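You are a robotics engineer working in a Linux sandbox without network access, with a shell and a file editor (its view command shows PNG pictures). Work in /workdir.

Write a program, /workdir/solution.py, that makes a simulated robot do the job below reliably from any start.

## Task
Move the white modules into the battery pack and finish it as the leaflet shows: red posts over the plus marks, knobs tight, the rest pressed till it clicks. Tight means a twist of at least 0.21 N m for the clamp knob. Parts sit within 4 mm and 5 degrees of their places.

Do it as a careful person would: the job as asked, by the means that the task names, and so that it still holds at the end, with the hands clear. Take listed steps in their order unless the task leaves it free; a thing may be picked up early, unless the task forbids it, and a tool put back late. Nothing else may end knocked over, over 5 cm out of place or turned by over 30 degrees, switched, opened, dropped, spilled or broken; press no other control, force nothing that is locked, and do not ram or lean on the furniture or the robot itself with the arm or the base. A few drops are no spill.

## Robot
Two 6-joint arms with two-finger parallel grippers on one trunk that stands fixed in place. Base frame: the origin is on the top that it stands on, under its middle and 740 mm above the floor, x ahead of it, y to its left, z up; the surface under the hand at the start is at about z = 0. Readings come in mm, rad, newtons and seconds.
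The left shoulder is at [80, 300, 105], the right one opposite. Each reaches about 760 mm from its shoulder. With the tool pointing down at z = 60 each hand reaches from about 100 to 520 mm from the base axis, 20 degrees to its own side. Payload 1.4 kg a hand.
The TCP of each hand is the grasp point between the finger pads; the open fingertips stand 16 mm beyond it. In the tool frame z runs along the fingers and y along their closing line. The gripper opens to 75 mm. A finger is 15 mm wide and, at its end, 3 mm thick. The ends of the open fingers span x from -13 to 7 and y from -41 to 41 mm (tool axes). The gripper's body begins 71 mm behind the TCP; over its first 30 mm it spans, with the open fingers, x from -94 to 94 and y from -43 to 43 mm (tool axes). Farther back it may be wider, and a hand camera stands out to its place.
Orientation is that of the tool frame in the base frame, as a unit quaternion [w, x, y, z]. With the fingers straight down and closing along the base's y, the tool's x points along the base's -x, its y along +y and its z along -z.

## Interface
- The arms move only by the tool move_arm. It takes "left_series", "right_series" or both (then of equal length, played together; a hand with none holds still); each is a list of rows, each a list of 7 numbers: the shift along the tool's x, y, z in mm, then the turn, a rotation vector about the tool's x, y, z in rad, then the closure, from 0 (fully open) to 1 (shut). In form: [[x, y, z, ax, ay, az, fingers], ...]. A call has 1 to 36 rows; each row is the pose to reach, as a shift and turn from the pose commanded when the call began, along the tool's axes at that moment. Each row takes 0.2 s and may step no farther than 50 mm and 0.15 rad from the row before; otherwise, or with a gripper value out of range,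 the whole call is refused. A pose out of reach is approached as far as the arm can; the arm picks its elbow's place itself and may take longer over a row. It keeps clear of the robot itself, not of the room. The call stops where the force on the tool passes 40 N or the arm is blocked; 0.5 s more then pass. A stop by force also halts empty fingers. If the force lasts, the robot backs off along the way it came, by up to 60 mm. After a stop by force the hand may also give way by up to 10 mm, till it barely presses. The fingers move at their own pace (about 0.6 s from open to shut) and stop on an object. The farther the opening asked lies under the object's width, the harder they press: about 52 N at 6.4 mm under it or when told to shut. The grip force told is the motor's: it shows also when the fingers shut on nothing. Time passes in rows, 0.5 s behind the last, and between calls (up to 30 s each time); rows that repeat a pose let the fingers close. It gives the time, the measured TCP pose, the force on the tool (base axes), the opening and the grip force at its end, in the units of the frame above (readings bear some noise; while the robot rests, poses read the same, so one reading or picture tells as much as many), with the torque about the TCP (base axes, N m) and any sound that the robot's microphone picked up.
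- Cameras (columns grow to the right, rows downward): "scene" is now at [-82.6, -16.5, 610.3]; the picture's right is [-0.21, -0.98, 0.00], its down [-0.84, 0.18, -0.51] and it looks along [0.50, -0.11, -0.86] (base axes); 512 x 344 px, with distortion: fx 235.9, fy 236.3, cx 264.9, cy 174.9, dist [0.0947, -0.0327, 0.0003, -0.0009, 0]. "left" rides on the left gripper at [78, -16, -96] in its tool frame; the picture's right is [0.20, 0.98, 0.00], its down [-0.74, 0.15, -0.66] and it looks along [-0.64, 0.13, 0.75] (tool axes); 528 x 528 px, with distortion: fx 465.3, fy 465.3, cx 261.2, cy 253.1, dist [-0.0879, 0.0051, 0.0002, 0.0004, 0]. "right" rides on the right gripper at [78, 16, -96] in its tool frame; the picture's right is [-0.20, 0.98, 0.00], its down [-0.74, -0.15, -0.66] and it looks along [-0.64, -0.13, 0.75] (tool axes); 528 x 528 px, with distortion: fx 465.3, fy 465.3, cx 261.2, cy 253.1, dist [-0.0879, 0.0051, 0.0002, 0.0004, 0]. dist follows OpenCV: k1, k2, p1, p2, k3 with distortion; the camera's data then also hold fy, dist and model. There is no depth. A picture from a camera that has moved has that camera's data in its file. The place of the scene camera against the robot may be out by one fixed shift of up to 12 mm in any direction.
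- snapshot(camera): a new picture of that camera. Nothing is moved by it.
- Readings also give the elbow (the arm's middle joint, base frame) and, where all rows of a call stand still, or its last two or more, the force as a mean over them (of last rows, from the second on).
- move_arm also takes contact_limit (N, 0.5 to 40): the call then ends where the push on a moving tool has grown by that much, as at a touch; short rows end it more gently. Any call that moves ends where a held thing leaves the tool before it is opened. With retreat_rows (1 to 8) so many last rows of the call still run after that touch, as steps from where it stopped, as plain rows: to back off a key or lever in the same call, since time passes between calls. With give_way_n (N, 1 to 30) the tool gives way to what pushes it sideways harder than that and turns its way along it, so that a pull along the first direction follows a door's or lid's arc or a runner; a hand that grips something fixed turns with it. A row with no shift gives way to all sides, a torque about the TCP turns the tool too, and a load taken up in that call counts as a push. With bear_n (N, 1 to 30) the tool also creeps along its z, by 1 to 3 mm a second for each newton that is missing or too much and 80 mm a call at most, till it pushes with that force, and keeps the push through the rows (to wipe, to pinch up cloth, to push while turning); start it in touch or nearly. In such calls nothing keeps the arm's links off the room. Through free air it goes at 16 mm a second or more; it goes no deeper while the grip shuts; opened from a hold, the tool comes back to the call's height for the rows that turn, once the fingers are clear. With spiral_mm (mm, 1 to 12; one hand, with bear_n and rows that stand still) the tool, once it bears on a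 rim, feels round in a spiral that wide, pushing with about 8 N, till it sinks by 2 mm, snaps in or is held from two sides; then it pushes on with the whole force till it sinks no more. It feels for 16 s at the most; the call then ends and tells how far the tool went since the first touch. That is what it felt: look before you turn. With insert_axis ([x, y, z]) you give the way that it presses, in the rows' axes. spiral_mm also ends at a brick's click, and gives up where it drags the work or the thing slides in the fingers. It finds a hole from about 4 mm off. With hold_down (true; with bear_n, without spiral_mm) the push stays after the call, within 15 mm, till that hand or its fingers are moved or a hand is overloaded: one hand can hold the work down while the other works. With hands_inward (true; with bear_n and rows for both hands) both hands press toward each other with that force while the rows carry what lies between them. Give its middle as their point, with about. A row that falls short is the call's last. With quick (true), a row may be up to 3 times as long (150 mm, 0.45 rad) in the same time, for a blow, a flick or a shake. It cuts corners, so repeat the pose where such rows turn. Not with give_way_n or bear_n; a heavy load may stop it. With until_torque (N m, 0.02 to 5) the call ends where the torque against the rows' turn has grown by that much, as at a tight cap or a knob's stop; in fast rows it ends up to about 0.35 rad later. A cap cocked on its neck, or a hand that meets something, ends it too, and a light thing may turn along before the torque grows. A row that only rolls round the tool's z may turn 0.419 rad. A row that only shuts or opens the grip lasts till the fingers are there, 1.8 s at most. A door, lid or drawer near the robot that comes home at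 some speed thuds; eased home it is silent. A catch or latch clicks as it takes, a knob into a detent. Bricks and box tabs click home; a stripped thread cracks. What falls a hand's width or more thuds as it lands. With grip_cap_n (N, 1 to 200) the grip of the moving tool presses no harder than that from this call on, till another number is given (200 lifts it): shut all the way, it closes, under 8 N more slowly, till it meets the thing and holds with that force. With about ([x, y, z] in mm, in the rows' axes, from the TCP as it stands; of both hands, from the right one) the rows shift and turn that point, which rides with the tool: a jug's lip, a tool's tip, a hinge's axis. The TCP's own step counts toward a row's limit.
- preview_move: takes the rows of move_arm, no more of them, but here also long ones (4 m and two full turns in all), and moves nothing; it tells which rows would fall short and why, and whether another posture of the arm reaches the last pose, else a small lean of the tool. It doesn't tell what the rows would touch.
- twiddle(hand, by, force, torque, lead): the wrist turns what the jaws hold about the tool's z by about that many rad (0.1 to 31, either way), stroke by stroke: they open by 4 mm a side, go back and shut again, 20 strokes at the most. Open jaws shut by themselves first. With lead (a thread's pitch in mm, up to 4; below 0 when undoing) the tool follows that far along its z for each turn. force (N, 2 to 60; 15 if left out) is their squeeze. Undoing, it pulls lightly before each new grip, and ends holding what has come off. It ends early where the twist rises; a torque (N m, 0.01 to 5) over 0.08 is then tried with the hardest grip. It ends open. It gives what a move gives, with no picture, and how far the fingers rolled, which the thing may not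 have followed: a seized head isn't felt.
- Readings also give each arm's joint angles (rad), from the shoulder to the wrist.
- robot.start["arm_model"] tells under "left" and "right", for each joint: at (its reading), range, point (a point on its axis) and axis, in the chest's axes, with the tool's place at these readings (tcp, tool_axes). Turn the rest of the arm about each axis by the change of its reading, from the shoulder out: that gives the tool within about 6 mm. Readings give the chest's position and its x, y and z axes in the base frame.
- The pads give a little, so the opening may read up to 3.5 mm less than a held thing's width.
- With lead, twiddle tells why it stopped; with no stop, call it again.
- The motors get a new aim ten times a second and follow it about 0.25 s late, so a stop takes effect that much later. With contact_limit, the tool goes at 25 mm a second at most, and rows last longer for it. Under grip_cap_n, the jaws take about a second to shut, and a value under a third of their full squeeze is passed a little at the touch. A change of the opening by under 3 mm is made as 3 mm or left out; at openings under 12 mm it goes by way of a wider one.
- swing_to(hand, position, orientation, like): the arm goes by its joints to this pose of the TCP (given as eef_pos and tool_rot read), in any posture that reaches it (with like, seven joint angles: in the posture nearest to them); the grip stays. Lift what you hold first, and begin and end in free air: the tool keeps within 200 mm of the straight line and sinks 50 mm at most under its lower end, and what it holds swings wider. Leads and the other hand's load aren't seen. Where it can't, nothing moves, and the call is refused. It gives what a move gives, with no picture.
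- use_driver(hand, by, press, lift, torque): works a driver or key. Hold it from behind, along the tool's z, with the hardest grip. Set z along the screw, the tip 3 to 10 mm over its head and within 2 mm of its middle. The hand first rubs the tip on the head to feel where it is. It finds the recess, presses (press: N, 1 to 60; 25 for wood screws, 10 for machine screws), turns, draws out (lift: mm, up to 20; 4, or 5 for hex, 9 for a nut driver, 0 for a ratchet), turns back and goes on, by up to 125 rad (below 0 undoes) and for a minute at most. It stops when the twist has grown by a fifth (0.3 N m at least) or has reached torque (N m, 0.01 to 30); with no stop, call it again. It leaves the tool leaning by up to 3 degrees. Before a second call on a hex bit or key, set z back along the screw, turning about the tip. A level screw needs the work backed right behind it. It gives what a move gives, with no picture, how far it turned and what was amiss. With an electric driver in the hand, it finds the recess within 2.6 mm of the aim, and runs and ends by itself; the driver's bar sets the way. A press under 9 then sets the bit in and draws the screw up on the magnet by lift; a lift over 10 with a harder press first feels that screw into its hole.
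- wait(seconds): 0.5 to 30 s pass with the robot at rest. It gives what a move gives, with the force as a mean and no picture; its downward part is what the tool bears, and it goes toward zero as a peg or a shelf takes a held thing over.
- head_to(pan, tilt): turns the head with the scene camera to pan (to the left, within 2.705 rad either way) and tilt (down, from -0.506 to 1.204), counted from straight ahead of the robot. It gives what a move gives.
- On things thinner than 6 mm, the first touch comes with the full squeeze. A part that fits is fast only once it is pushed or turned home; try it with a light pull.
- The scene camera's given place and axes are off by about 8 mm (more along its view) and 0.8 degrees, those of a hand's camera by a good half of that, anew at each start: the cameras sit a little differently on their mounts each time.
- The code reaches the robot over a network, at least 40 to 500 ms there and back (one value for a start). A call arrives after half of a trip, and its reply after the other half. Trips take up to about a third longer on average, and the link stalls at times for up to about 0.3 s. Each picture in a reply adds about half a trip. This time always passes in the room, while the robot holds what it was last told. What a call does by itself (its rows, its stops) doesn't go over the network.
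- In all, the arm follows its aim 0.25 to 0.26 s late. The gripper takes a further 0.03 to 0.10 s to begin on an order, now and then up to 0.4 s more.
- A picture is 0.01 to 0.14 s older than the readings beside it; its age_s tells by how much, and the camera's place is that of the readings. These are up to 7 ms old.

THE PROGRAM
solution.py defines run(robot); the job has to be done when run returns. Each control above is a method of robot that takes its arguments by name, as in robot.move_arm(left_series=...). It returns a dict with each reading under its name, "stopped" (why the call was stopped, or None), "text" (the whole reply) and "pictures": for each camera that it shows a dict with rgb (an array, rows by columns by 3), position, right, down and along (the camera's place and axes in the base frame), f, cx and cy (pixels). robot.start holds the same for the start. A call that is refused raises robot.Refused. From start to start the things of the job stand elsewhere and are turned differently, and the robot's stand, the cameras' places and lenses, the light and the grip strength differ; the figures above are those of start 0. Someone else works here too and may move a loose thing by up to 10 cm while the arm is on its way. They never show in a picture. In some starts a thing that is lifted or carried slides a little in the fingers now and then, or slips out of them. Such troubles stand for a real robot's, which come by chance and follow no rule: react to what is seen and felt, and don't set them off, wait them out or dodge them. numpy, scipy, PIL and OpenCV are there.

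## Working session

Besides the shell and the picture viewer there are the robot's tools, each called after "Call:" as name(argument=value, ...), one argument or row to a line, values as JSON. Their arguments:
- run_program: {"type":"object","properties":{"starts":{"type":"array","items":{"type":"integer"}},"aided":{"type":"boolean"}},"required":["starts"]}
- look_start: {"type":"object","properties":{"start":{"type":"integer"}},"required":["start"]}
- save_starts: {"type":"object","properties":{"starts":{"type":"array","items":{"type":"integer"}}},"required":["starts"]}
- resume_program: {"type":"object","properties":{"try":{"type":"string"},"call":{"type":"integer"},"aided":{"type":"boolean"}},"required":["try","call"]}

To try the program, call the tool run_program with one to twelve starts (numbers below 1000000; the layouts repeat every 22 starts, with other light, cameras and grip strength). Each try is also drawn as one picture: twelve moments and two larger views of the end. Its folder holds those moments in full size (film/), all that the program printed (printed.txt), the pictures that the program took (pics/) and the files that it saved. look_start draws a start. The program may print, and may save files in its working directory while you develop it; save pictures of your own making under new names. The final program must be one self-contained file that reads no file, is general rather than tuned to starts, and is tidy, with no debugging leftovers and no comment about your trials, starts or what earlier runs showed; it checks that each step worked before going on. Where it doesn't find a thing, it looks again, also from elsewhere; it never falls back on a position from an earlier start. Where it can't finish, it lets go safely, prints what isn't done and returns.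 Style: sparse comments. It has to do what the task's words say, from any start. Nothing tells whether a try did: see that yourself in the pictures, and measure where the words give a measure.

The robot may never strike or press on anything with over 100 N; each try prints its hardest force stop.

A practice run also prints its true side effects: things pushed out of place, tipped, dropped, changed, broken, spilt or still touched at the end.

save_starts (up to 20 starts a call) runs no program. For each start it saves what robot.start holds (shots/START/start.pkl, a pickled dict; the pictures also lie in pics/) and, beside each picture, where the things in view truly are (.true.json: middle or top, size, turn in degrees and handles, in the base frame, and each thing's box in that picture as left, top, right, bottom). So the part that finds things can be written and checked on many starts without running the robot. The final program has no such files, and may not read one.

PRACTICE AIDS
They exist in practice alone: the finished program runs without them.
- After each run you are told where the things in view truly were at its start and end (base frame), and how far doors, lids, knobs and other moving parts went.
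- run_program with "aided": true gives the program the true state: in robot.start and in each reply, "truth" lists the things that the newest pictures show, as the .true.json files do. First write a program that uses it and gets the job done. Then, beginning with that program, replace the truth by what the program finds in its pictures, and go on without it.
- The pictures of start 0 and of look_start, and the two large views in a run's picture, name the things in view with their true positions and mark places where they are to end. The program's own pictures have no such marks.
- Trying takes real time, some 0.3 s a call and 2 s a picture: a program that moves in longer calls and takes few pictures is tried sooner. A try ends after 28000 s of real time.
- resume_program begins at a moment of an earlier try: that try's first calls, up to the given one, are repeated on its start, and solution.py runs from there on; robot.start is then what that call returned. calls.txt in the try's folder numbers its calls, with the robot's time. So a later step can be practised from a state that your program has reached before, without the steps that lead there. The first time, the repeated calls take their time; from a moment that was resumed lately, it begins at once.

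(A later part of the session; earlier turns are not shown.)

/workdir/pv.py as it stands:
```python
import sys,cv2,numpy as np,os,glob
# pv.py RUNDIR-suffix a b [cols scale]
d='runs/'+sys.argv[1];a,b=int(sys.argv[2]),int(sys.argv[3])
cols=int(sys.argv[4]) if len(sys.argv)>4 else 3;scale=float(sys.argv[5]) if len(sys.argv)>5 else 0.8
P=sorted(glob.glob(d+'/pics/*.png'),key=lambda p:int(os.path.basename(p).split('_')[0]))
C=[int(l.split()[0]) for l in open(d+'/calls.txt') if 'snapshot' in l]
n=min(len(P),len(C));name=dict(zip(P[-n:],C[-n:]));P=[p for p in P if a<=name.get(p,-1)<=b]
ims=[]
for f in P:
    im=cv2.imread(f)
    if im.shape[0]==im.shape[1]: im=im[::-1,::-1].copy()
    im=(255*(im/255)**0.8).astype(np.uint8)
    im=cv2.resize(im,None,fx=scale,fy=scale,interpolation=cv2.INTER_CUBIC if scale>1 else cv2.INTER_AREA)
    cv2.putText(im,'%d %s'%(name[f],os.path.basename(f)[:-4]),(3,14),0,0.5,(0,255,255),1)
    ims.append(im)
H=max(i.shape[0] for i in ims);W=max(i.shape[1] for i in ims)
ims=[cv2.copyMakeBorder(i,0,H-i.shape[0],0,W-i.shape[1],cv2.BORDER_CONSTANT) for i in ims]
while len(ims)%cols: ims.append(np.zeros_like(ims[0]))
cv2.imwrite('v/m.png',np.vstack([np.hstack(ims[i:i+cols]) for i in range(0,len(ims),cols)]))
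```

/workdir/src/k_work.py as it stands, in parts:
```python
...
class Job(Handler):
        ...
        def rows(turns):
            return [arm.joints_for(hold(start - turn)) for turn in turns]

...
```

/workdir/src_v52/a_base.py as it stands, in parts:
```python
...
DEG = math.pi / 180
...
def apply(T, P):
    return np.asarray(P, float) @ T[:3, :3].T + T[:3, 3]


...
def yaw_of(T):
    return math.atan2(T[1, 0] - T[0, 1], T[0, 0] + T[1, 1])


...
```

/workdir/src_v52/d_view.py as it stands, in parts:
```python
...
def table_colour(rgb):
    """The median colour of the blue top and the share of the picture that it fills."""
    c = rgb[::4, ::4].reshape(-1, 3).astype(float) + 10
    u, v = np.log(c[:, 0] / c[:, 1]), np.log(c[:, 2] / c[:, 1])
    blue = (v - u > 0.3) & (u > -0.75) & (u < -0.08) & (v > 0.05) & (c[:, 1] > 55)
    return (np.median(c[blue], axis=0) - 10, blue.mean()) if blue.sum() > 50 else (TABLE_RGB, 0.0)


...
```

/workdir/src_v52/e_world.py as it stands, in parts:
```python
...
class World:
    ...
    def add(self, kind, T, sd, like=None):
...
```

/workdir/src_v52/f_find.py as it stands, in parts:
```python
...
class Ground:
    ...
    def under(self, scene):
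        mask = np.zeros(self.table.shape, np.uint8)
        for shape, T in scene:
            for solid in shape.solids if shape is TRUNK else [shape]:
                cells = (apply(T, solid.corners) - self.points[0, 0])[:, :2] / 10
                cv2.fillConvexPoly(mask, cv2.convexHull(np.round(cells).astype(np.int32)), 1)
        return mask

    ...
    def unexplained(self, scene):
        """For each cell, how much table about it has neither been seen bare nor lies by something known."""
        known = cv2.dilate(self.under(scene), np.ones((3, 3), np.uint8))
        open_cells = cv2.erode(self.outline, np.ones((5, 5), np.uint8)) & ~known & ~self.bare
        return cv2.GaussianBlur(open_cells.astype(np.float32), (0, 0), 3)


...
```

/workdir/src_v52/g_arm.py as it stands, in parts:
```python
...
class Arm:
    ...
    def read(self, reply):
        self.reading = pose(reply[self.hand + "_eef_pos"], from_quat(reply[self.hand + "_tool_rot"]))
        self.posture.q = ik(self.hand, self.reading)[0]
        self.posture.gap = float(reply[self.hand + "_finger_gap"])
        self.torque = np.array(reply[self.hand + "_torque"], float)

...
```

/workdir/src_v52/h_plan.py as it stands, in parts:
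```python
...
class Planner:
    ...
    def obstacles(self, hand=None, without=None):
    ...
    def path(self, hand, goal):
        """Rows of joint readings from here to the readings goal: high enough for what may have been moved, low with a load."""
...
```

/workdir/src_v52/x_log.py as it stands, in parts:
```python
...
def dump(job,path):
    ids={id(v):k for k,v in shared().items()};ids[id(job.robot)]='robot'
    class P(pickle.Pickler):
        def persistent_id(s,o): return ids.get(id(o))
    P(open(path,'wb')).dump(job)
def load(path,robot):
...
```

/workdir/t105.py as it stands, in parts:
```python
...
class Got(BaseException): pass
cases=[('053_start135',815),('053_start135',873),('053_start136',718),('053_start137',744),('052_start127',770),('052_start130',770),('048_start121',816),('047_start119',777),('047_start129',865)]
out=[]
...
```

View /workdir/v/m.png

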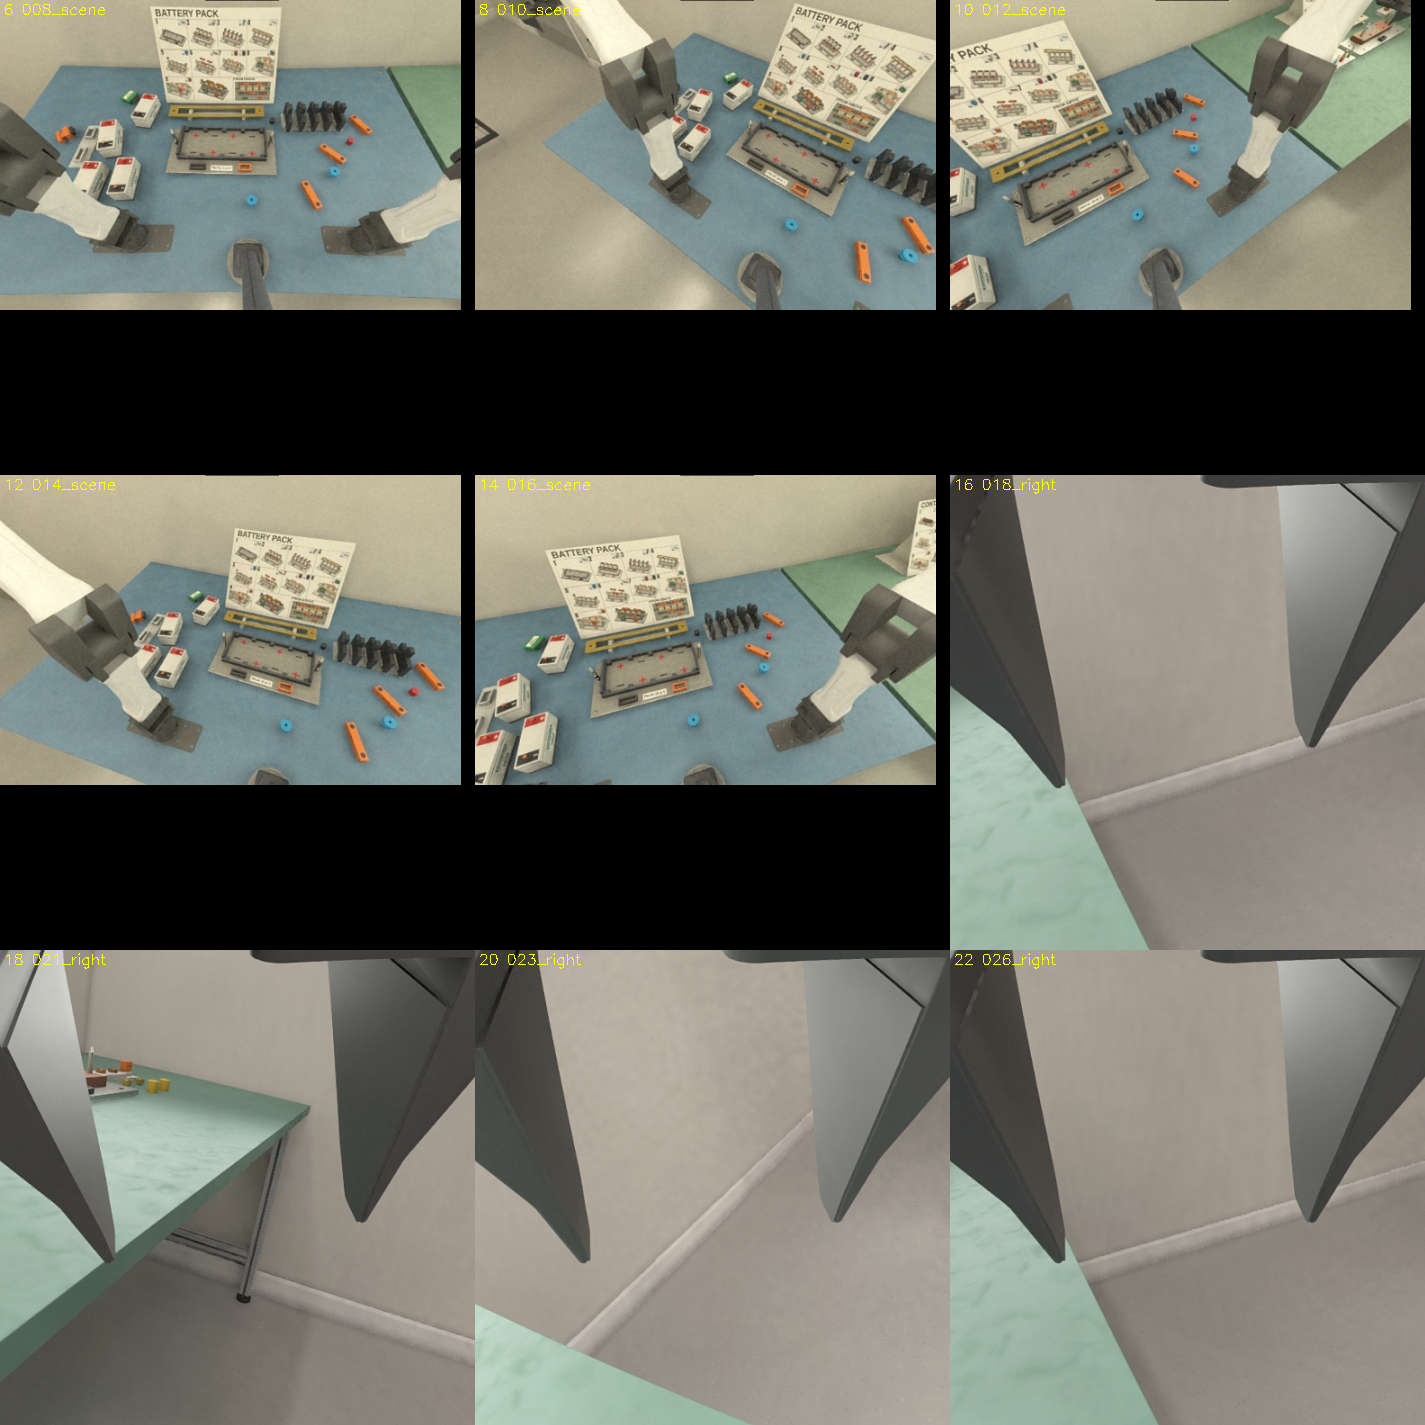

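```bash
cd /workdir; export OMP_NUM_THREADS=1 OPENBLAS_NUM_THREADS=1; cat > t108.py <<'E'
exec(open('devw.py').read())
seen=set();rows=[]
for d in sorted(glob.glob('runs/0*_start*'))[::-1]+sorted(glob.glob('shots/*')):
    s=d.split('start')[-1].split('/')[-1]
    if s in seen or not os.path.exists(d+'/pics/000_scene.png'): continue
    seen.add(s)
    for cam in ('scene','left','right'):
        rgb=cv2.imread(d+'/pics/000_%s.png'%cam)[...,::-1]
        c=cv2.blur(rgb,(3,3))[::4,::4].reshape(-1,3).astype(float)+10
        u,v=np.log(c[:,0]/c[:,1]),np.log(c[:,2]/c[:,1])
        col,share=table_colour(rgb)
        k=(v-u>np.percentile(v-u,85)-0.06)&(c[:,1]>55)
        rows.append((s,cam,share,np.median(u[k]),np.median(v[k]),np.median(c[k,1]),np.log((col[0]+10)/(col[1]+10)),np.log((col[2]+10)/(col[1]+10))))
print(len(seen))
for cam in ('scene','left','right'):
    R=[r for r in rows if r[1]==cam]
    A=np.array([r[2:] for r in R]);print(cam);print(np.percentile(A,[0,2,10,50,90,98,100],axis=0))
    for r in sorted(R,key=lambda r:r[2])[:6]: print(r[0],np.array(r[2:]))
pickle.dump(rows,open('v/casts.pkl','wb'))
E
python t108.py; ls shots | wc -l
```

```text
103
scene
[[  0.    -0.36   0.02  97.    -0.37   0.1 ]
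 [  0.23  -0.33   0.11 108.08  -0.34   0.12]
 [  0.28  -0.29   0.14 112.2   -0.29   0.14]
 [  0.34  -0.25   0.18 126.    -0.25   0.18]
 [  0.4   -0.22   0.22 152.    -0.22   0.22]
 [  0.45  -0.2    0.24 156.96  -0.2    0.25]
 [  0.47  -0.18   0.28 163.    -0.2    0.28]]
141 [  0.    -0.2    0.02 134.    -0.26   0.2 ]
105 [  0.22  -0.18   0.13 119.    -0.2    0.13]
129 [  0.23  -0.22   0.09 132.    -0.23   0.1 ]
133 [  0.24  -0.24   0.13 114.    -0.24   0.14]
20 [  0.25  -0.21   0.16 156.    -0.21   0.17]
5 [  0.25  -0.24   0.15 128.    -0.24   0.15]
left
[[  0.03  -0.5    0.11  69.    -0.4    0.11]
 [  0.14  -0.33   0.12  81.12  -0.34   0.12]
 [  0.16  -0.31   0.14  89.    -0.31   0.14]
 [  0.34  -0.26   0.18 107.    -0.26   0.18]
 [  0.55  -0.22   0.23 129.8   -0.22   0.23]
 [  0.68  -0.2    0.26 141.92  -0.21   0.25]
 [  0.72  -0.16   0.29 149.    -0.19   0.29]]
132 [  0.03  -0.16   0.11 117.    -0.19   0.11]
146 [ 0.13 -0.25  0.18 69.   -0.25  0.18]
124 [ 0.14 -0.25  0.14 86.   -0.25  0.15]
80 [ 0.15 -0.21  0.14 97.   -0.22  0.14]
63 [ 0.15 -0.2   0.12 89.   -0.21  0.13]
14 [ 0.15 -0.23  0.19 81.   -0.24  0.19]
right
[[  0.34  -0.37   0.09  70.    -0.37   0.1 ]
 [  0.38  -0.33   0.12 101.04  -0.34   0.12]
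 [  0.45  -0.31   0.14 113.2   -0.31   0.14]
 [  0.55  -0.27   0.19 131.    -0.27   0.19]
 [  0.67  -0.22   0.22 154.    -0.23   0.23]
 [  0.7   -0.21   0.25 168.96  -0.22   0.25]
 [  0.72  -0.21   0.26 182.    -0.21   0.26]]
3 [  0.34  -0.21   0.15 159.    -0.22   0.16]
47 [ 0.37 -0.25  0.17 70.   -0.24  0.16]
133 [  0.38  -0.22   0.09 121.    -0.23   0.1 ]
5 [  0.38  -0.21   0.13 134.    -0.23   0.13]
115 [  0.39  -0.21   0.17 139.    -0.23   0.17]
135 [  0.41  -0.27   0.17 114.    -0.27   0.18]
20
```

```bash
cd /workdir; grep -vE "^[0-9]+ (---|press|depth|over|mouth|at grasp|costs|stroke|twist|holes)" runs/056_start147/dbg.txt | head -70 | cut -c1-200; echo ......; grep -E "plug" runs/056_start146/dbg.txt | head -50 | cut -c1-200
```

```text
30 leaflet [array([570., 240.,   0.])]
32 search ['plug stand', 'cell monitor', 'module', 'red cap', 'busbar link', 'service plug', 'clamp knob'] [ 420. -290.    0.]
35 search ['plug stand', 'cell monitor', 'module', 'red cap', 'busbar link', 'service plug', 'clamp knob'] [420. 500.   0.]
38 search ['plug stand', 'cell monitor', 'module', 'red cap', 'busbar link', 'clamp knob'] [540. -80.   0.]
40 search ['plug stand', 'cell monitor', 'module', 'busbar link', 'clamp knob'] [ 280. -120.    0.]
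42 search ['plug stand', 'cell monitor', 'module', 'busbar link', 'clamp knob'] [ 110. -130.    0.]
45 search ['module', 'plug stand', 'cell monitor', 'clamp knob'] [210. 750.   0.]
47 search ['module', 'plug stand', 'cell monitor', 'clamp knob'] [420. 840.   0.]
50 search ['module', 'plug stand', 'cell monitor', 'clamp knob'] [ 790. -250.    0.]
52 search ['module', 'plug stand', 'cell monitor', 'clamp knob'] [ 790. -320.    0.]
55 search ['module', 'plug stand', 'cell monitor', 'clamp knob'] [430. 510.   0.]
57 search ['module', 'plug stand', 'clamp knob'] [130. 460.   0.]
59 search ['module', 'plug stand', 'clamp knob'] [-130.  630.    0.]
59 pick module left lean 0 gap 70 [250.1 492.4  -0. ] 
68 put module [-99.   0.  10.] lean 0 [324.2 350.    9.9]
72 load 0.30 [-0.2 0.1 -0.0 | -0.1 -0.2 0.0]
79 pick module left lean 10 gap 70 [366.2 602.8   0. ] 
89 put module [99.  0. 10.] lean 10 [306.1 153.1  10.2]
99 perched black cap 0.15 [328.4 119.4  45.2] [-0.8 -0.2 -0.6] []
99 pick module left lean 40 gap 70 [325.  770.4   0. ] 
101 perched black cap 0.16 [328.4 115.6  49.1] [-0.7  0.1 -0.8] []
103 perched black cap 0.16 [330.2 115.3  47.8] [-0.6  0.1 -0.8] []
109 load 0.38 [-0.4 -0.1 -0.4 | 0.1 -0.0 -0.2]
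109 put module [-33.   0.  10.] lean 40 [317.9 283.4  10. ]
111 load 0.26 [1.8 0.0 1.7 | -0.0 -0.1 -0.0]
113 load 0.30 [-0.1 -0.0 0.1 | 0.0 -0.0 -0.0]
124 perched black cap 0.24 [265.  311.1  78. ] [-0.6 -0.8  0.1] []
127 search ['module'] [260.   0.   0.]
130 search ['module'] [-130.  630.    0.]
135 search ['module'] [ 120. -430.    0.]
139 search ['module'] [ 450. -580.    0.]
141 search ['module'] [ 600. -520.    0.]
143 search ['module'] [  50. -580.    0.]
145 search ['module'] [ 390. -710.    0.]
147 search ['module'] [  40. -720.    0.]
149 search ['module'] [ 280. -860.    0.]
151 search ['module'] [ 370. -500.    0.]
153 search ['module'] [ 320. -900.    0.]
155 search ['module'] [ 540. -620.    0.]
164 perched module 0.09 [ 456.3 -422.7   59.4] [-0.  -1.  -0.1] []
164 search ['module'] [ 700. -490.    0.]
166 search ['module'] [ 460. -420.    0.]
171 perched module 0.22 [-69.7 213.9  71.9] [-0.2  1.  -0.1] []
171 search ['module'] [-90. 320.   0.]
177 perched module 0.30 [-77.9 244.4  64.3] [-0.  -1.   0.1] []
177 search ['module'] [-70. 210.   0.]
183 perched module 0.31 [-243.3  376.2   45.1] [ 0.8  0.1 -0.6] []
183 search ['module'] [-80. 250.   0.]
186 perched module 0.31 [-286.6  389.3   53.9] [ 0.9  0.4 -0.2] []
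186 search ['module'] [  10. -500.    0.]
188 perched module 0.34 [-268.   380.5   53.3] [ 1.  -0.  -0.2] []
188 search ['module'] [ 100. -900.    0.]
190 perched module 0.34 [-290.8  381.5   58.6] [ 1.   0.2 -0.3] []
190 search ['module'] [ 360. -620.    0.]
192 perched module 0.26 [773.3 -33.8  77.6] [ 0.2 -1.  -0. ] []
192 search ['module'] [ 790. -180.    0.]
195 perched module 0.26 [779.8 -33.1  69.9] [ 0.3 -1.  -0. ] []
195 search ['module'] [-100.  730.    0.]
198 perched module 0.26 [768.2 -33.5  75.9] [ 0.2 -1.  -0. ] []
198 search ['module'] [ 520. -500.    0.]
200 perched module 0.25 [771.1 -32.1  75.4] [ 0.1 -1.   0.1] []
200 search ['module'] [ 120. -530.    0.]
203 perched module 0.25 [766.5 -36.9  65.3] [ 0.1 -1.  -0.1] []
203 search ['module'] [-90. 530.   0.]
206 perched module 0.25 [769.5 -33.8  69.7] [ 0.1 -1.  -0. ] []
206 search ['module'] [ 470. -690.    0.]
208 perched module 0.25 [ 197.1 -419.4   69.6] [ 0.1 -1.  -0.1] []
208 search ['module'] [  40. -800.    0.]
210 perched module 0.22 [ 258.1 -706.7   68.8] [ 0. -1. -0.] []
210 search ['module'] [ 200. -420.    0.]
......
32 search ['plug stand', 'cell monitor', 'module', 'service plug', 'busbar link', 'black cap', 'clamp knob'] [ 220. -170.    0.]
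34 search ['plug stand', 'cell monitor', 'module', 'service plug', 'busbar link', 'black cap', 'clamp knob'] [ 380. -280.    0.]
37 search ['plug stand', 'cell monitor', 'module', 'service plug', 'busbar link'] [420. 650.   0.]
39 search ['module', 'busbar link', 'service plug'] [ 70. 100.   0.]
42 search ['module', 'service plug'] [270. -70.   0.]
44 search ['module', 'service plug'] [140. -70.   0.]
47 search ['module', 'service plug'] [310. 950.   0.]
49 search ['module', 'service plug'] [50. 60.  0.]
51 search ['module', 'service plug'] [200. 630.   0.]
54 search ['service plug'] [280. -20.   0.]
57 search ['service plug'] [440. 670.   0.]
59 search ['service plug'] [710. 550.   0.]
752 search ['service plug'] [430. 670.   0.]
755 search ['service plug'] [270. -70.   0.]
759 search ['service plug'] [ 70. 100.   0.]
763 search ['service plug'] [140. -80.   0.]
766 search ['service plug'] [50. 60.  0.]
769 search ['service plug'] [280. -20.   0.]
772 search ['service plug'] [420. 640.   0.]
776 search ['service plug'] [160. -30.   0.]
780 search ['service plug'] [360. 590.   0.]
782 search ['service plug'] [ 70. 120.   0.]
785 search ['service plug'] [260. -80.   0.]
788 search ['service plug'] [ 110. -420.    0.]
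797 perched service plug 0.31 [427.8 662.6  15.9] [0.  1.  0.1] []
797 search ['service plug'] [440. 680.   0.]
801 perched service plug 0.31 [429.  663.2  15.2] [0.  1.  0.1] []
801 search ['service plug'] [140. -80.   0.]
806 perched service plug 0.30 [428.7 661.3  14.1] [-0.1  1.   0.1] []
806 search ['service plug'] [50. 50.  0.]
810 perched service plug 0.31 [427.5 661.9  16.4] [0.  1.  0.2] []
810 search ['service plug'] [290. -10.   0.]
813 perched service plug 0.50 [428.5 663.2  14.7] [0.  1.  0.2] []
813 search ['service plug'] [360. 590.   0.]
816 perched service plug 0.49 [427.7 663.1  16.2] [0.  1.  0.2] []
816 search ['service plug'] [150. -30.   0.]
819 perched service plug 0.48 [428.  663.9  13.9] [-0.   1.   0.1] []
819 search ['service plug'] [430. 670.   0.]
821 perched service plug 0.48 [427.4 663.   14.2] [0.  1.  0.1] []
821 search ['service plug'] [ 70. 130.   0.]
824 perched service plug 0.48 [426.6 662.   16.1] [-0.   1.   0.1] []
824 search ['service plug'] [270. -80.   0.]
826 perched service plug 0.48 [427.7 662.9  14.9] [-0.   1.   0.1] []
826 search ['service plug'] [ 160. -110.    0.]
829 perched service plug 0.25 [426.3 660.3  16.8] [ 0.1 -1.   0.2] []
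829 search ['service plug'] [200. 690.   0.]
832 perched service plug 0.30 [428.  663.7  13.8] [-0.   1.   0.1] []
832 search ['service plug'] [50. 50.  0.]
834 perched service plug 0.14 [427.  663.2  15.3] [ 0.  -1.   0.1] []
834 search ['service plug'] [360. 590.   0.]
```

```bash
cd /workdir; export OMP_NUM_THREADS=1 OPENBLAS_NUM_THREADS=1; python pv.py 056_start147 0 59 5 0.6; cp v/m.png v/a.png;  python pv.py 056_start146 28 59 5 0.6; cp v/m.png v/b.png
```

```text
(no output)
```

View /workdir/v/a.png

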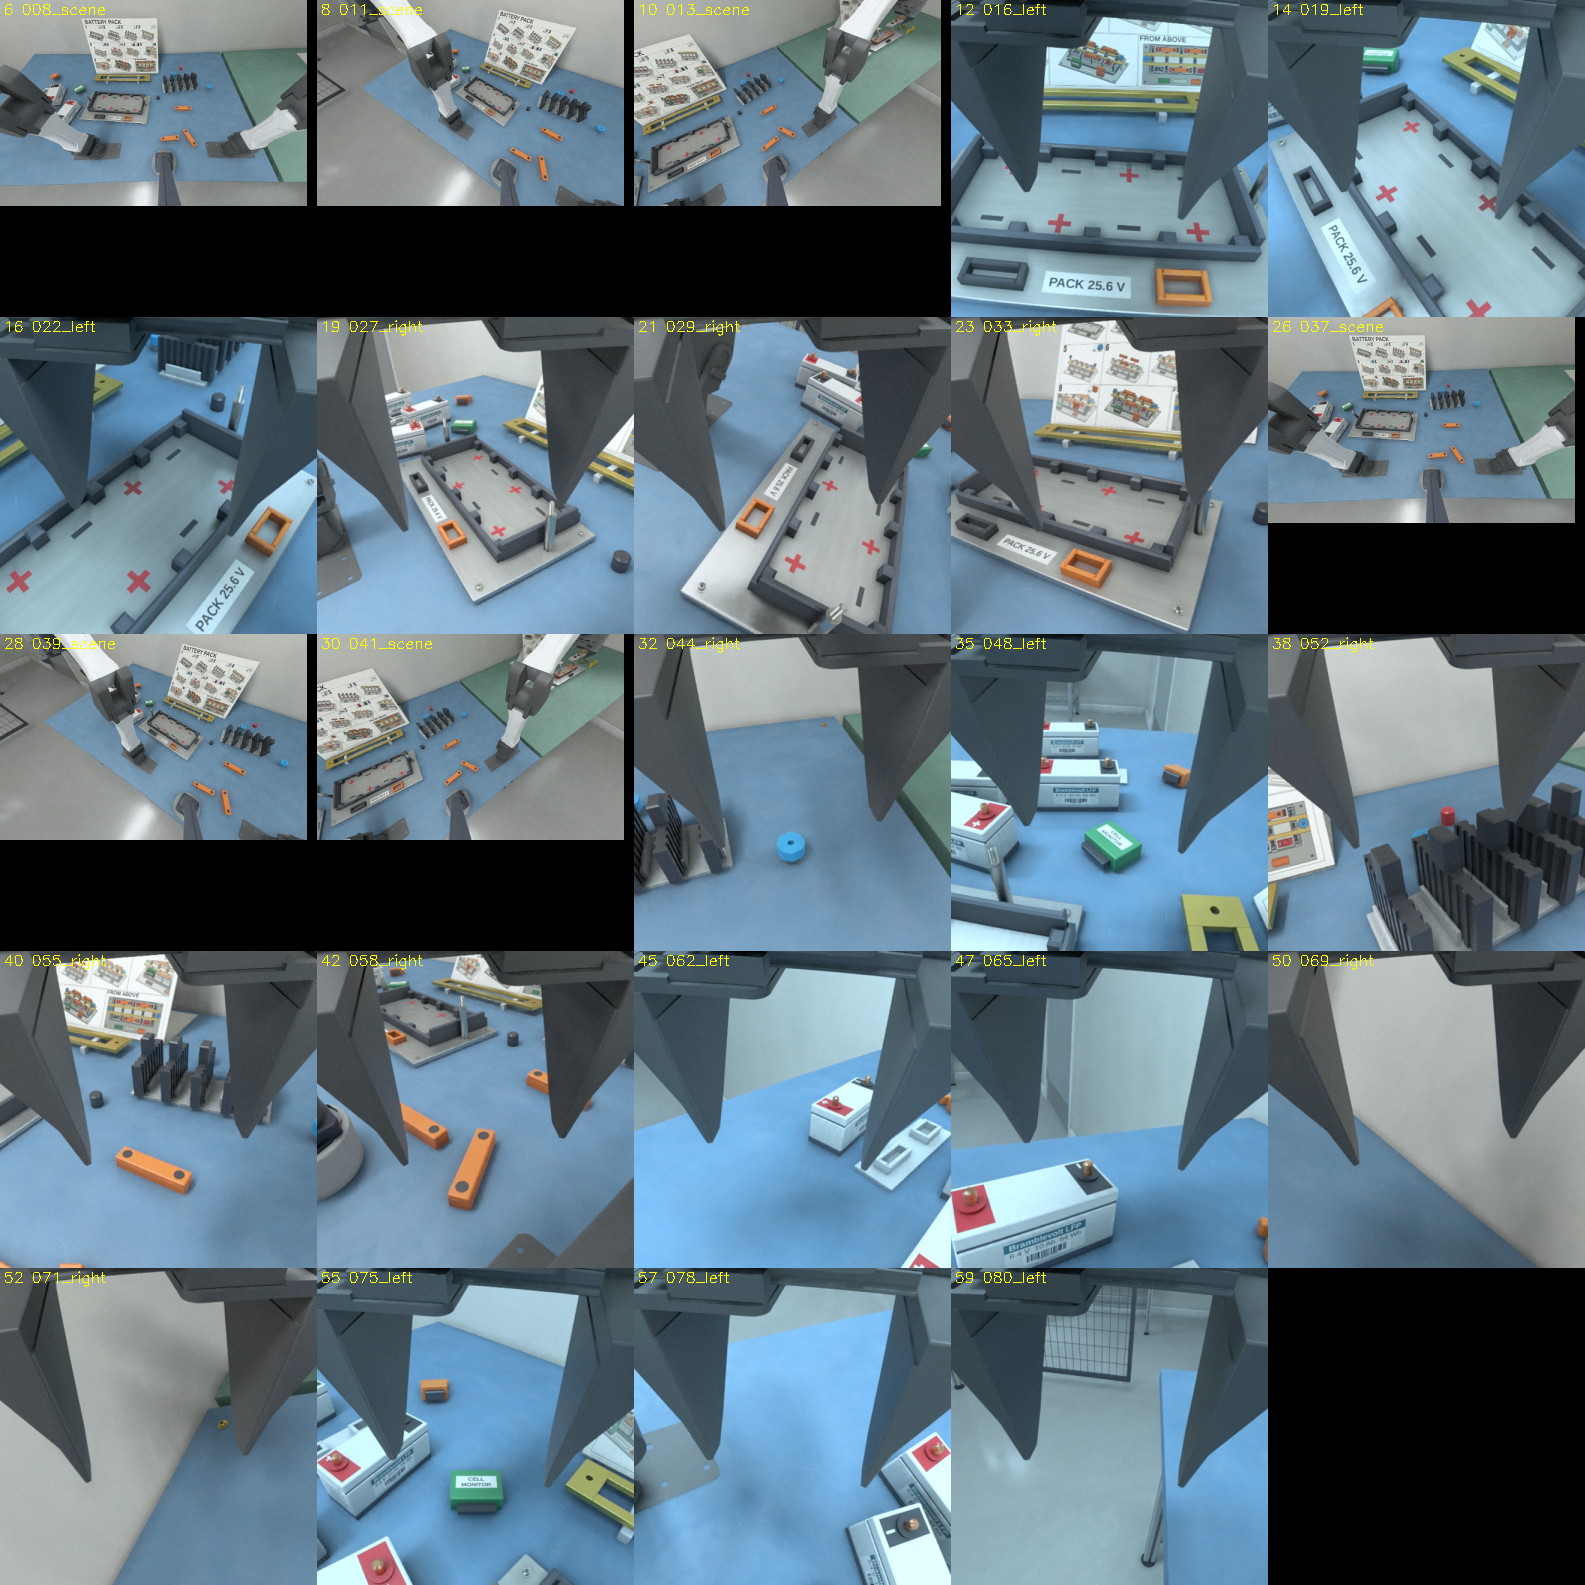

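View /workdir/v/b.png

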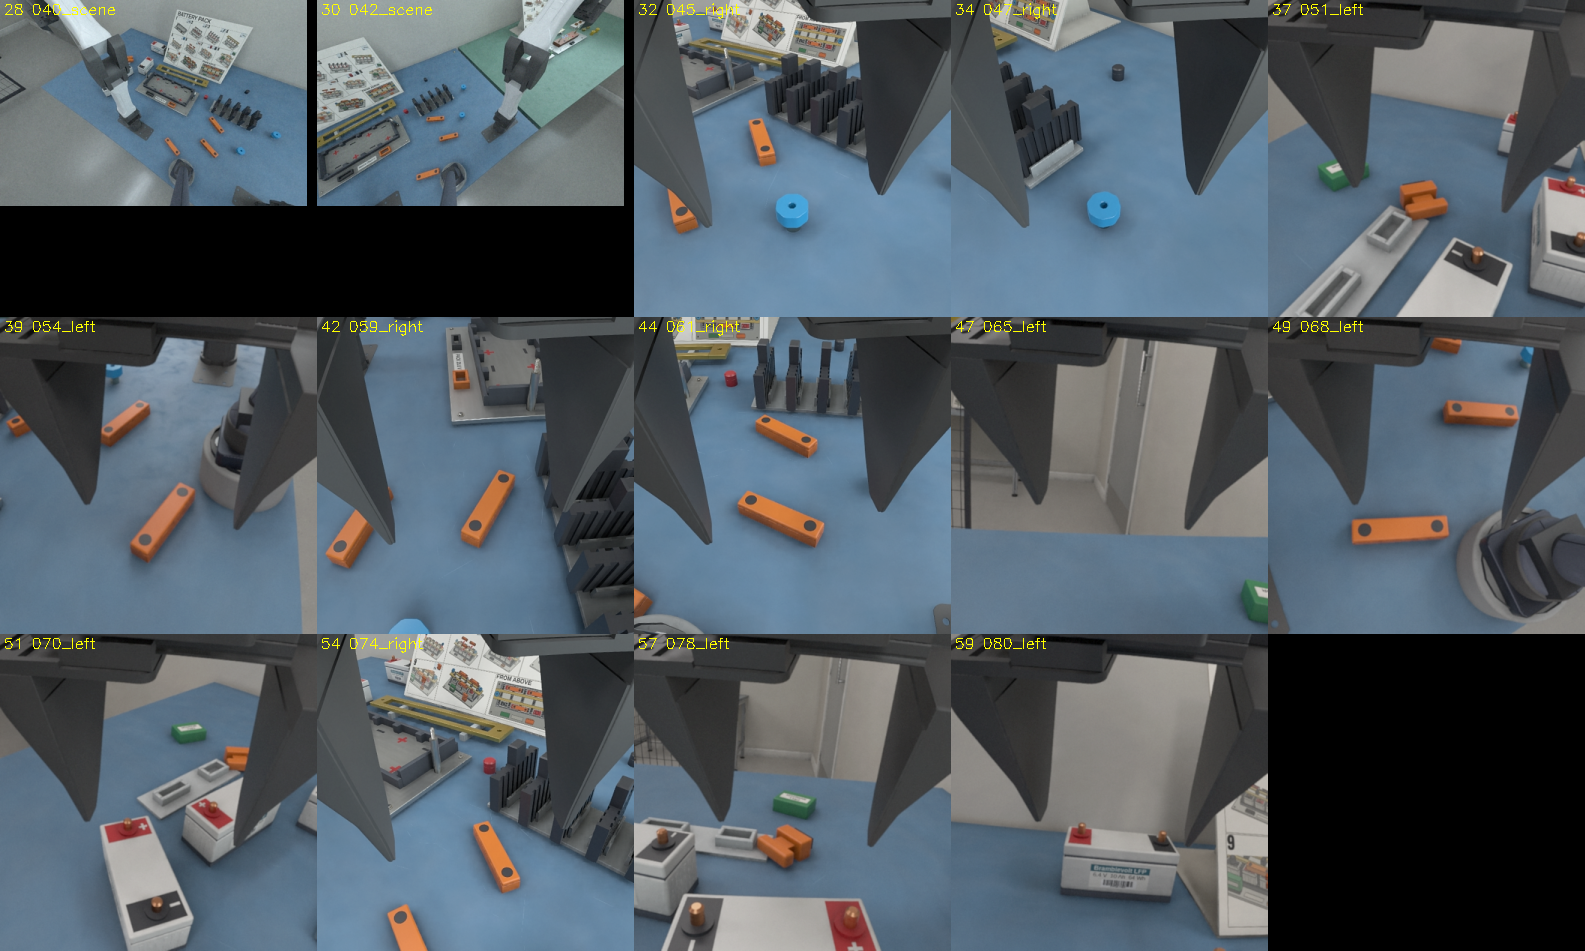

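```bash
cd /workdir; export OMP_NUM_THREADS=1 OPENBLAS_NUM_THREADS=1; ls runs/056_start147/ck* | tr '\n' ' '; cat > t109.py <<'E'
import sys
a=sys.argv[1:];sys.argv=['x']
exec(open('rp.py').read())
ims=[]
for run,ck in zip(a[::2],a[1::2]):
    job=load('runs/%s/ck_%s.pkl'%(run,ck),None)
    for t in job.world.things: print(t,t.T[:3,3],'%.0f'%(yaw_of(t.T)/DEG),t.T[2,:3],t.support)
    for e,v in job.eyes.tables.items(): print(e,len(v),np.median(v,0) if v else None)
    print([(k.name,apply(T,k.shape.middle).round(),round(s,2)) for k,T,s in job.eyes.leads][-25:])
    g=job.eyes.ground;ob=job.planner.obstacles()
    im=np.dstack([255*g.bare,255*np.clip(g.unexplained(ob),0,1),120*g.outline+120*g.under(ob)]).astype(np.uint8)
    ims.append(cv2.resize(im.transpose(1,0,2)[::-1,::-1],None,fx=5,fy=5,interpolation=cv2.INTER_NEAREST))
cv2.imwrite('v/m.png',np.vstack(ims))
E
python t109.py 056_start147 59 056_start147 124
```

```text
runs/056_start147/ck_0.pkl runs/056_start147/ck_109.pkl runs/056_start147/ck_124.pkl runs/056_start147/ck_214.pkl runs/056_start147/ck_294.pkl runs/056_start147/ck_381.pkl runs/056_start147/ck_479.pkl runs/056_start147/ck_582.pkl runs/056_start147/ck_59.pkl runs/056_start147/ck_68.pkl runs/056_start147/ck_79.pkl runs/056_start147/ck_89.pkl runs/056_start147/ck_99.pkl runs/056_start147/ck_end.pkl chassis [315.51 251.31   0.1 ] -95 [0. 0. 1.] 3
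cooling spacer [ 457.15 -196.34    5.98] 97 [-0. -0.  1.] 2
cooling spacer [ 451.41 -152.7     5.91] 97 [-0. -0.  1.] 3
cooling spacer [ 446.19 -109.23    5.84] 97 [-0. -0.  1.] 3
cooling spacer [440.4  -65.44   5.86] 97 [-0. -0.  1.] 2
cooling spacer [435.01 -22.32   5.8 ] 97 [-0. -0.  1.] 2
spacer rack [ 446.63 -109.25    0.12] 97 [-0.  0.  1.] 3
clamp frame [510.96 253.29  13.94] 89 [-0.  0.  1.] 3
frame rest [511.01 253.45  -0.08] 89 [-0. -0.  1.] 3
module [366.33 603.53   0.02] 97 [-0.  0.  1.] 0
module [250.14 492.35  -0.02] -104 [ 0. -0.  1.] 3
black cap [352.77  24.62  -0.01] -2 [ 0. -0.  1.] 3
leaflet [570. 240.   0.] -91 [0. 0. 1.] 0
clamp knob [ 417.17 -285.58    0.02] 17 [ 0. -0.  1.] 0
service plug [511.5  668.93  17.24] -42 [ 0.02 -0.98 -0.19] 2
red cap [ 601.17 -136.04   -0.  ] 14 [0. 0. 1.] 0
busbar link [ 274.46 -115.33    0.06] 89 [0. 0. 1.] 1
busbar link [ 108.55 -126.86    0.06] 28 [-0. -0.  1.] 0
busbar link [105.52 -32.76   0.05] 96 [-0.  0.  1.] 0
module [323.95 769.94   0.04] 99 [-0. -0.  1.] 0
cell monitor [402.13 485.72  10.49] -48 [-0.   -1.   -0.09] 0
left 10 [ 67.  110.5 136.5]
right 10 [ 87. 124. 155.]
scene 6 [ 84.  117.  143.5]
[('plug stand', array([794., 654.,   8.]), 0.41), ('plug stand', array([ 872., -161.,    8.]), 0.28), ('plug stand', array([168., 746.,   8.]), 0.17), ('clamp knob', array([543., -81.,  15.]), 0.52), ('plug stand', array([800., 641.,   8.]), 0.43), ('plug stand', array([865., -88.,   8.]), 0.31), ('plug stand', array([209., 751.,   8.]), 0.3), ('plug stand', array([ 747., 1026.,    8.]), 0.3), ('clamp knob', array([543., -83.,  15.]), 0.54), ('plug stand', array([1538.,  430.,    8.]), 0.33), ('plug stand', array([959.,  -1.,   8.]), 0.19), ('plug stand', array([ 810., -248.,    8.]), 0.43), ('plug stand', array([155.,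 680.,   8.]), 0.18), ('plug stand', array([ 810., -100.,    8.]), 0.41), ('plug stand', array([421., 836.,   8.]), 0.39), ('plug stand', array([326., 983.,   8.]), 0.33), ('plug stand', array([ 133., 1035.,    8.]), 0.17), ('plug stand', array([477., 979.,   8.]), 0.38), ('plug stand', array([ 293., 1034.,    8.]), 0.35), ('plug stand', array([ 809., -320.,    8.]), 0.42), ('plug stand', array([ 814., -236.,    8.]), 0.4), ('plug stand', array([ 952., -176.,    8.]), 0.24), ('plug stand', array([146., 629.,   8.]), 0.18), ('plug stand', array([-153.,  552.,    8.]), 0.37), ('plug stand', array([-331.,  711.,    8.]), 0.32)]
chassis [315.08 251.31   0.02] -95 [0. 0. 1.] 3
cooling spacer [ 457.12 -196.35    6.02] 97 [-0. -0.  1.] 2
cooling spacer [ 451.35 -152.7     5.94] 97 [-0. -0.  1.] 3
cooling spacer [ 446.09 -109.23    5.86] 97 [-0. -0.  1.] 3
cooling spacer [440.29 -65.45   5.87] 97 [-0. -0.  1.] 2
cooling spacer [434.87 -22.33   5.8 ] 97 [-0. -0.  1.] 2
spacer rack [ 446.53 -109.26    0.14] 97 [-0.  0.  1.] 3
clamp frame [510.42 252.96  13.8 ] 89 [-0.  0.  1.] 3
frame rest [510.48 253.45  -0.23] 89 [-0.  0.  1.] 3
module [306.31 152.91  10.51] 85 [-0.01 -0.01  1.  ] 3
module [324.17 350.04  10.02] -95 [0.01 0.   1.  ] 3
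leaflet [570. 240.   0.] -91 [0. 0. 1.] 0
clamp knob [ 417.27 -285.62    0.02] 17 [ 0. -0.  1.] 0
service plug [511.1  669.5   16.17] -42 [-0.01 -0.98 -0.19] 3
red cap [ 600.95 -135.88   -0.  ] 14 [0. 0. 1.] 0
busbar link [ 274.48 -115.36    0.07] 89 [0. 0. 1.] 1
busbar link [ 108.57 -126.95    0.06] 28 [-0. -0.  1.] 0
busbar link [105.46 -32.8    0.05] 96 [-0.  0.  1.] 0
module [318.5  283.67  10.41] 85 [-0.01 -0.    1.  ] 3
cell monitor [399.8  484.38  12.35] -50 [ 0.02 -1.   -0.09] 3
left 31 [ 69. 108. 128.]
right 10 [ 87. 124. 155.]
scene 6 [ 84.  117.  143.5]
[('plug stand', array([ 747., 1026.,    8.]), 0.3), ('clamp knob', array([543., -83.,  15.]), 0.54), ('plug stand', array([1538.,  430.,    8.]), 0.33), ('plug stand', array([959.,  -1.,   8.]), 0.19), ('plug stand', array([ 810., -248.,    8.]), 0.43), ('plug stand', array([155., 680.,   8.]), 0.18), ('plug stand', array([ 810., -100.,    8.]), 0.41), ('plug stand', array([421., 836.,   8.]), 0.39), ('plug stand', array([326., 983.,   8.]), 0.33), ('plug stand', array([ 133., 1035.,    8.]), 0.17), ('plug stand', array([477., 979.,   8.]), 0.38), ('plug stand', array([ 293., 1034.,    8.]), 0.35), ('plug stand', array([ 809., -320.,    8.]), 0.42), ('plug stand', array([ 814., -236.,    8.]), 0.4), ('plug stand', array([ 952., -176.,    8.]), 0.24), ('plug stand', array([146., 629.,   8.]), 0.18), ('plug stand', array([-153.,  552.,    8.]), 0.37), ('plug stand', array([-331.,  711.,    8.]), 0.32), ('plug stand', array([251., 657.,   8.]), 0.16), ('black cap', array([328., 119.,  45.]), 0.31), ('plug stand', array([466., 984.,   8.]), 0.28), ('black cap', array([328., 116.,  49.]), 0.32), ('plug stand', array([496., 982.,   8.]), 0.19), ('black cap', array([330., 115.,  48.]), 0.32), ('black cap', array([265.,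 311.,  78.]), 0.47)]
```

View /workdir/v/m.png

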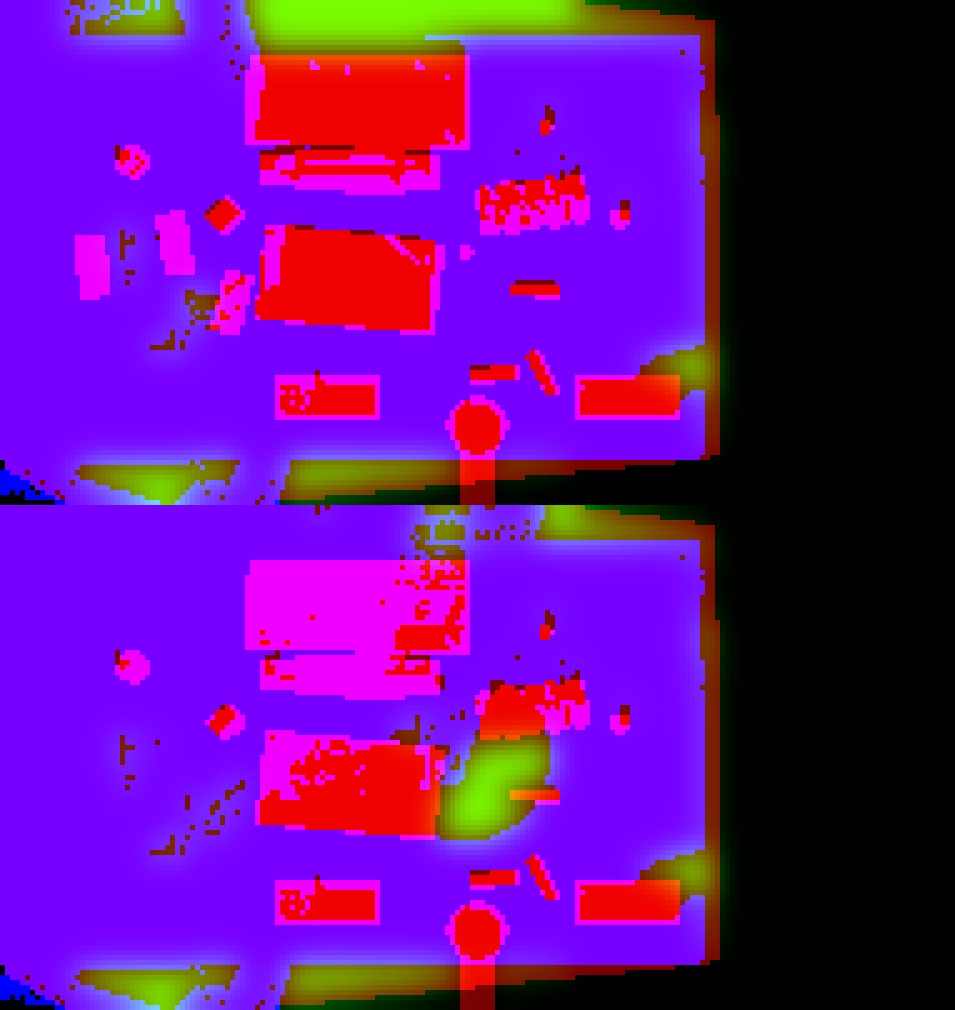

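```bash
cd /workdir; export OMP_NUM_THREADS=1 OPENBLAS_NUM_THREADS=1; cat > t110.py <<'E'
exec(open('devw.py').read())
# (u,v) histograms per camera over the first pictures of some runs
ims=[]
for run in ('056_start147','056_start141','056_start146','052_start132','052_start133','053_start135'):
    row=[]
    for cam in ('scene','left','right'):
        P=sorted(glob.glob('runs/%s/pics/*_%s.png'%(run,cam)),key=lambda p:int(os.path.basename(p).split('_')[0]))[:8]
        H=np.zeros((260,260),np.float32)
        for p in P:
            rgb=cv2.imread(p)[...,::-1]
            c=cv2.blur(rgb,(5,5))[::3,::3].reshape(-1,3).astype(float)+10
            c=c[(c[:,1]>45)&(c.max(1)<255)]
            u,v=np.log(c[:,0]/c[:,1]),np.log(c[:,2]/c[:,1])
            H+=np.histogram2d(-v,u,260,[[-.65,.65],[-.65,.65]])[0]
        im=cv2.applyColorMap((255*np.clip(np.log(1+H)/np.log(H.max()),0,1)).astype(np.uint8),cv2.COLORMAP_INFERNO)
        im[130,:]=im[:,130]=90
        cv2.putText(im,run[9:]+cam,(3,250),0,0.5,(0,255,255),1);row.append(im)
    ims.append(np.vstack(row))
cv2.imwrite('v/m.png',np.hstack(ims))
E
python t110.py
```

```text
(no output)
```

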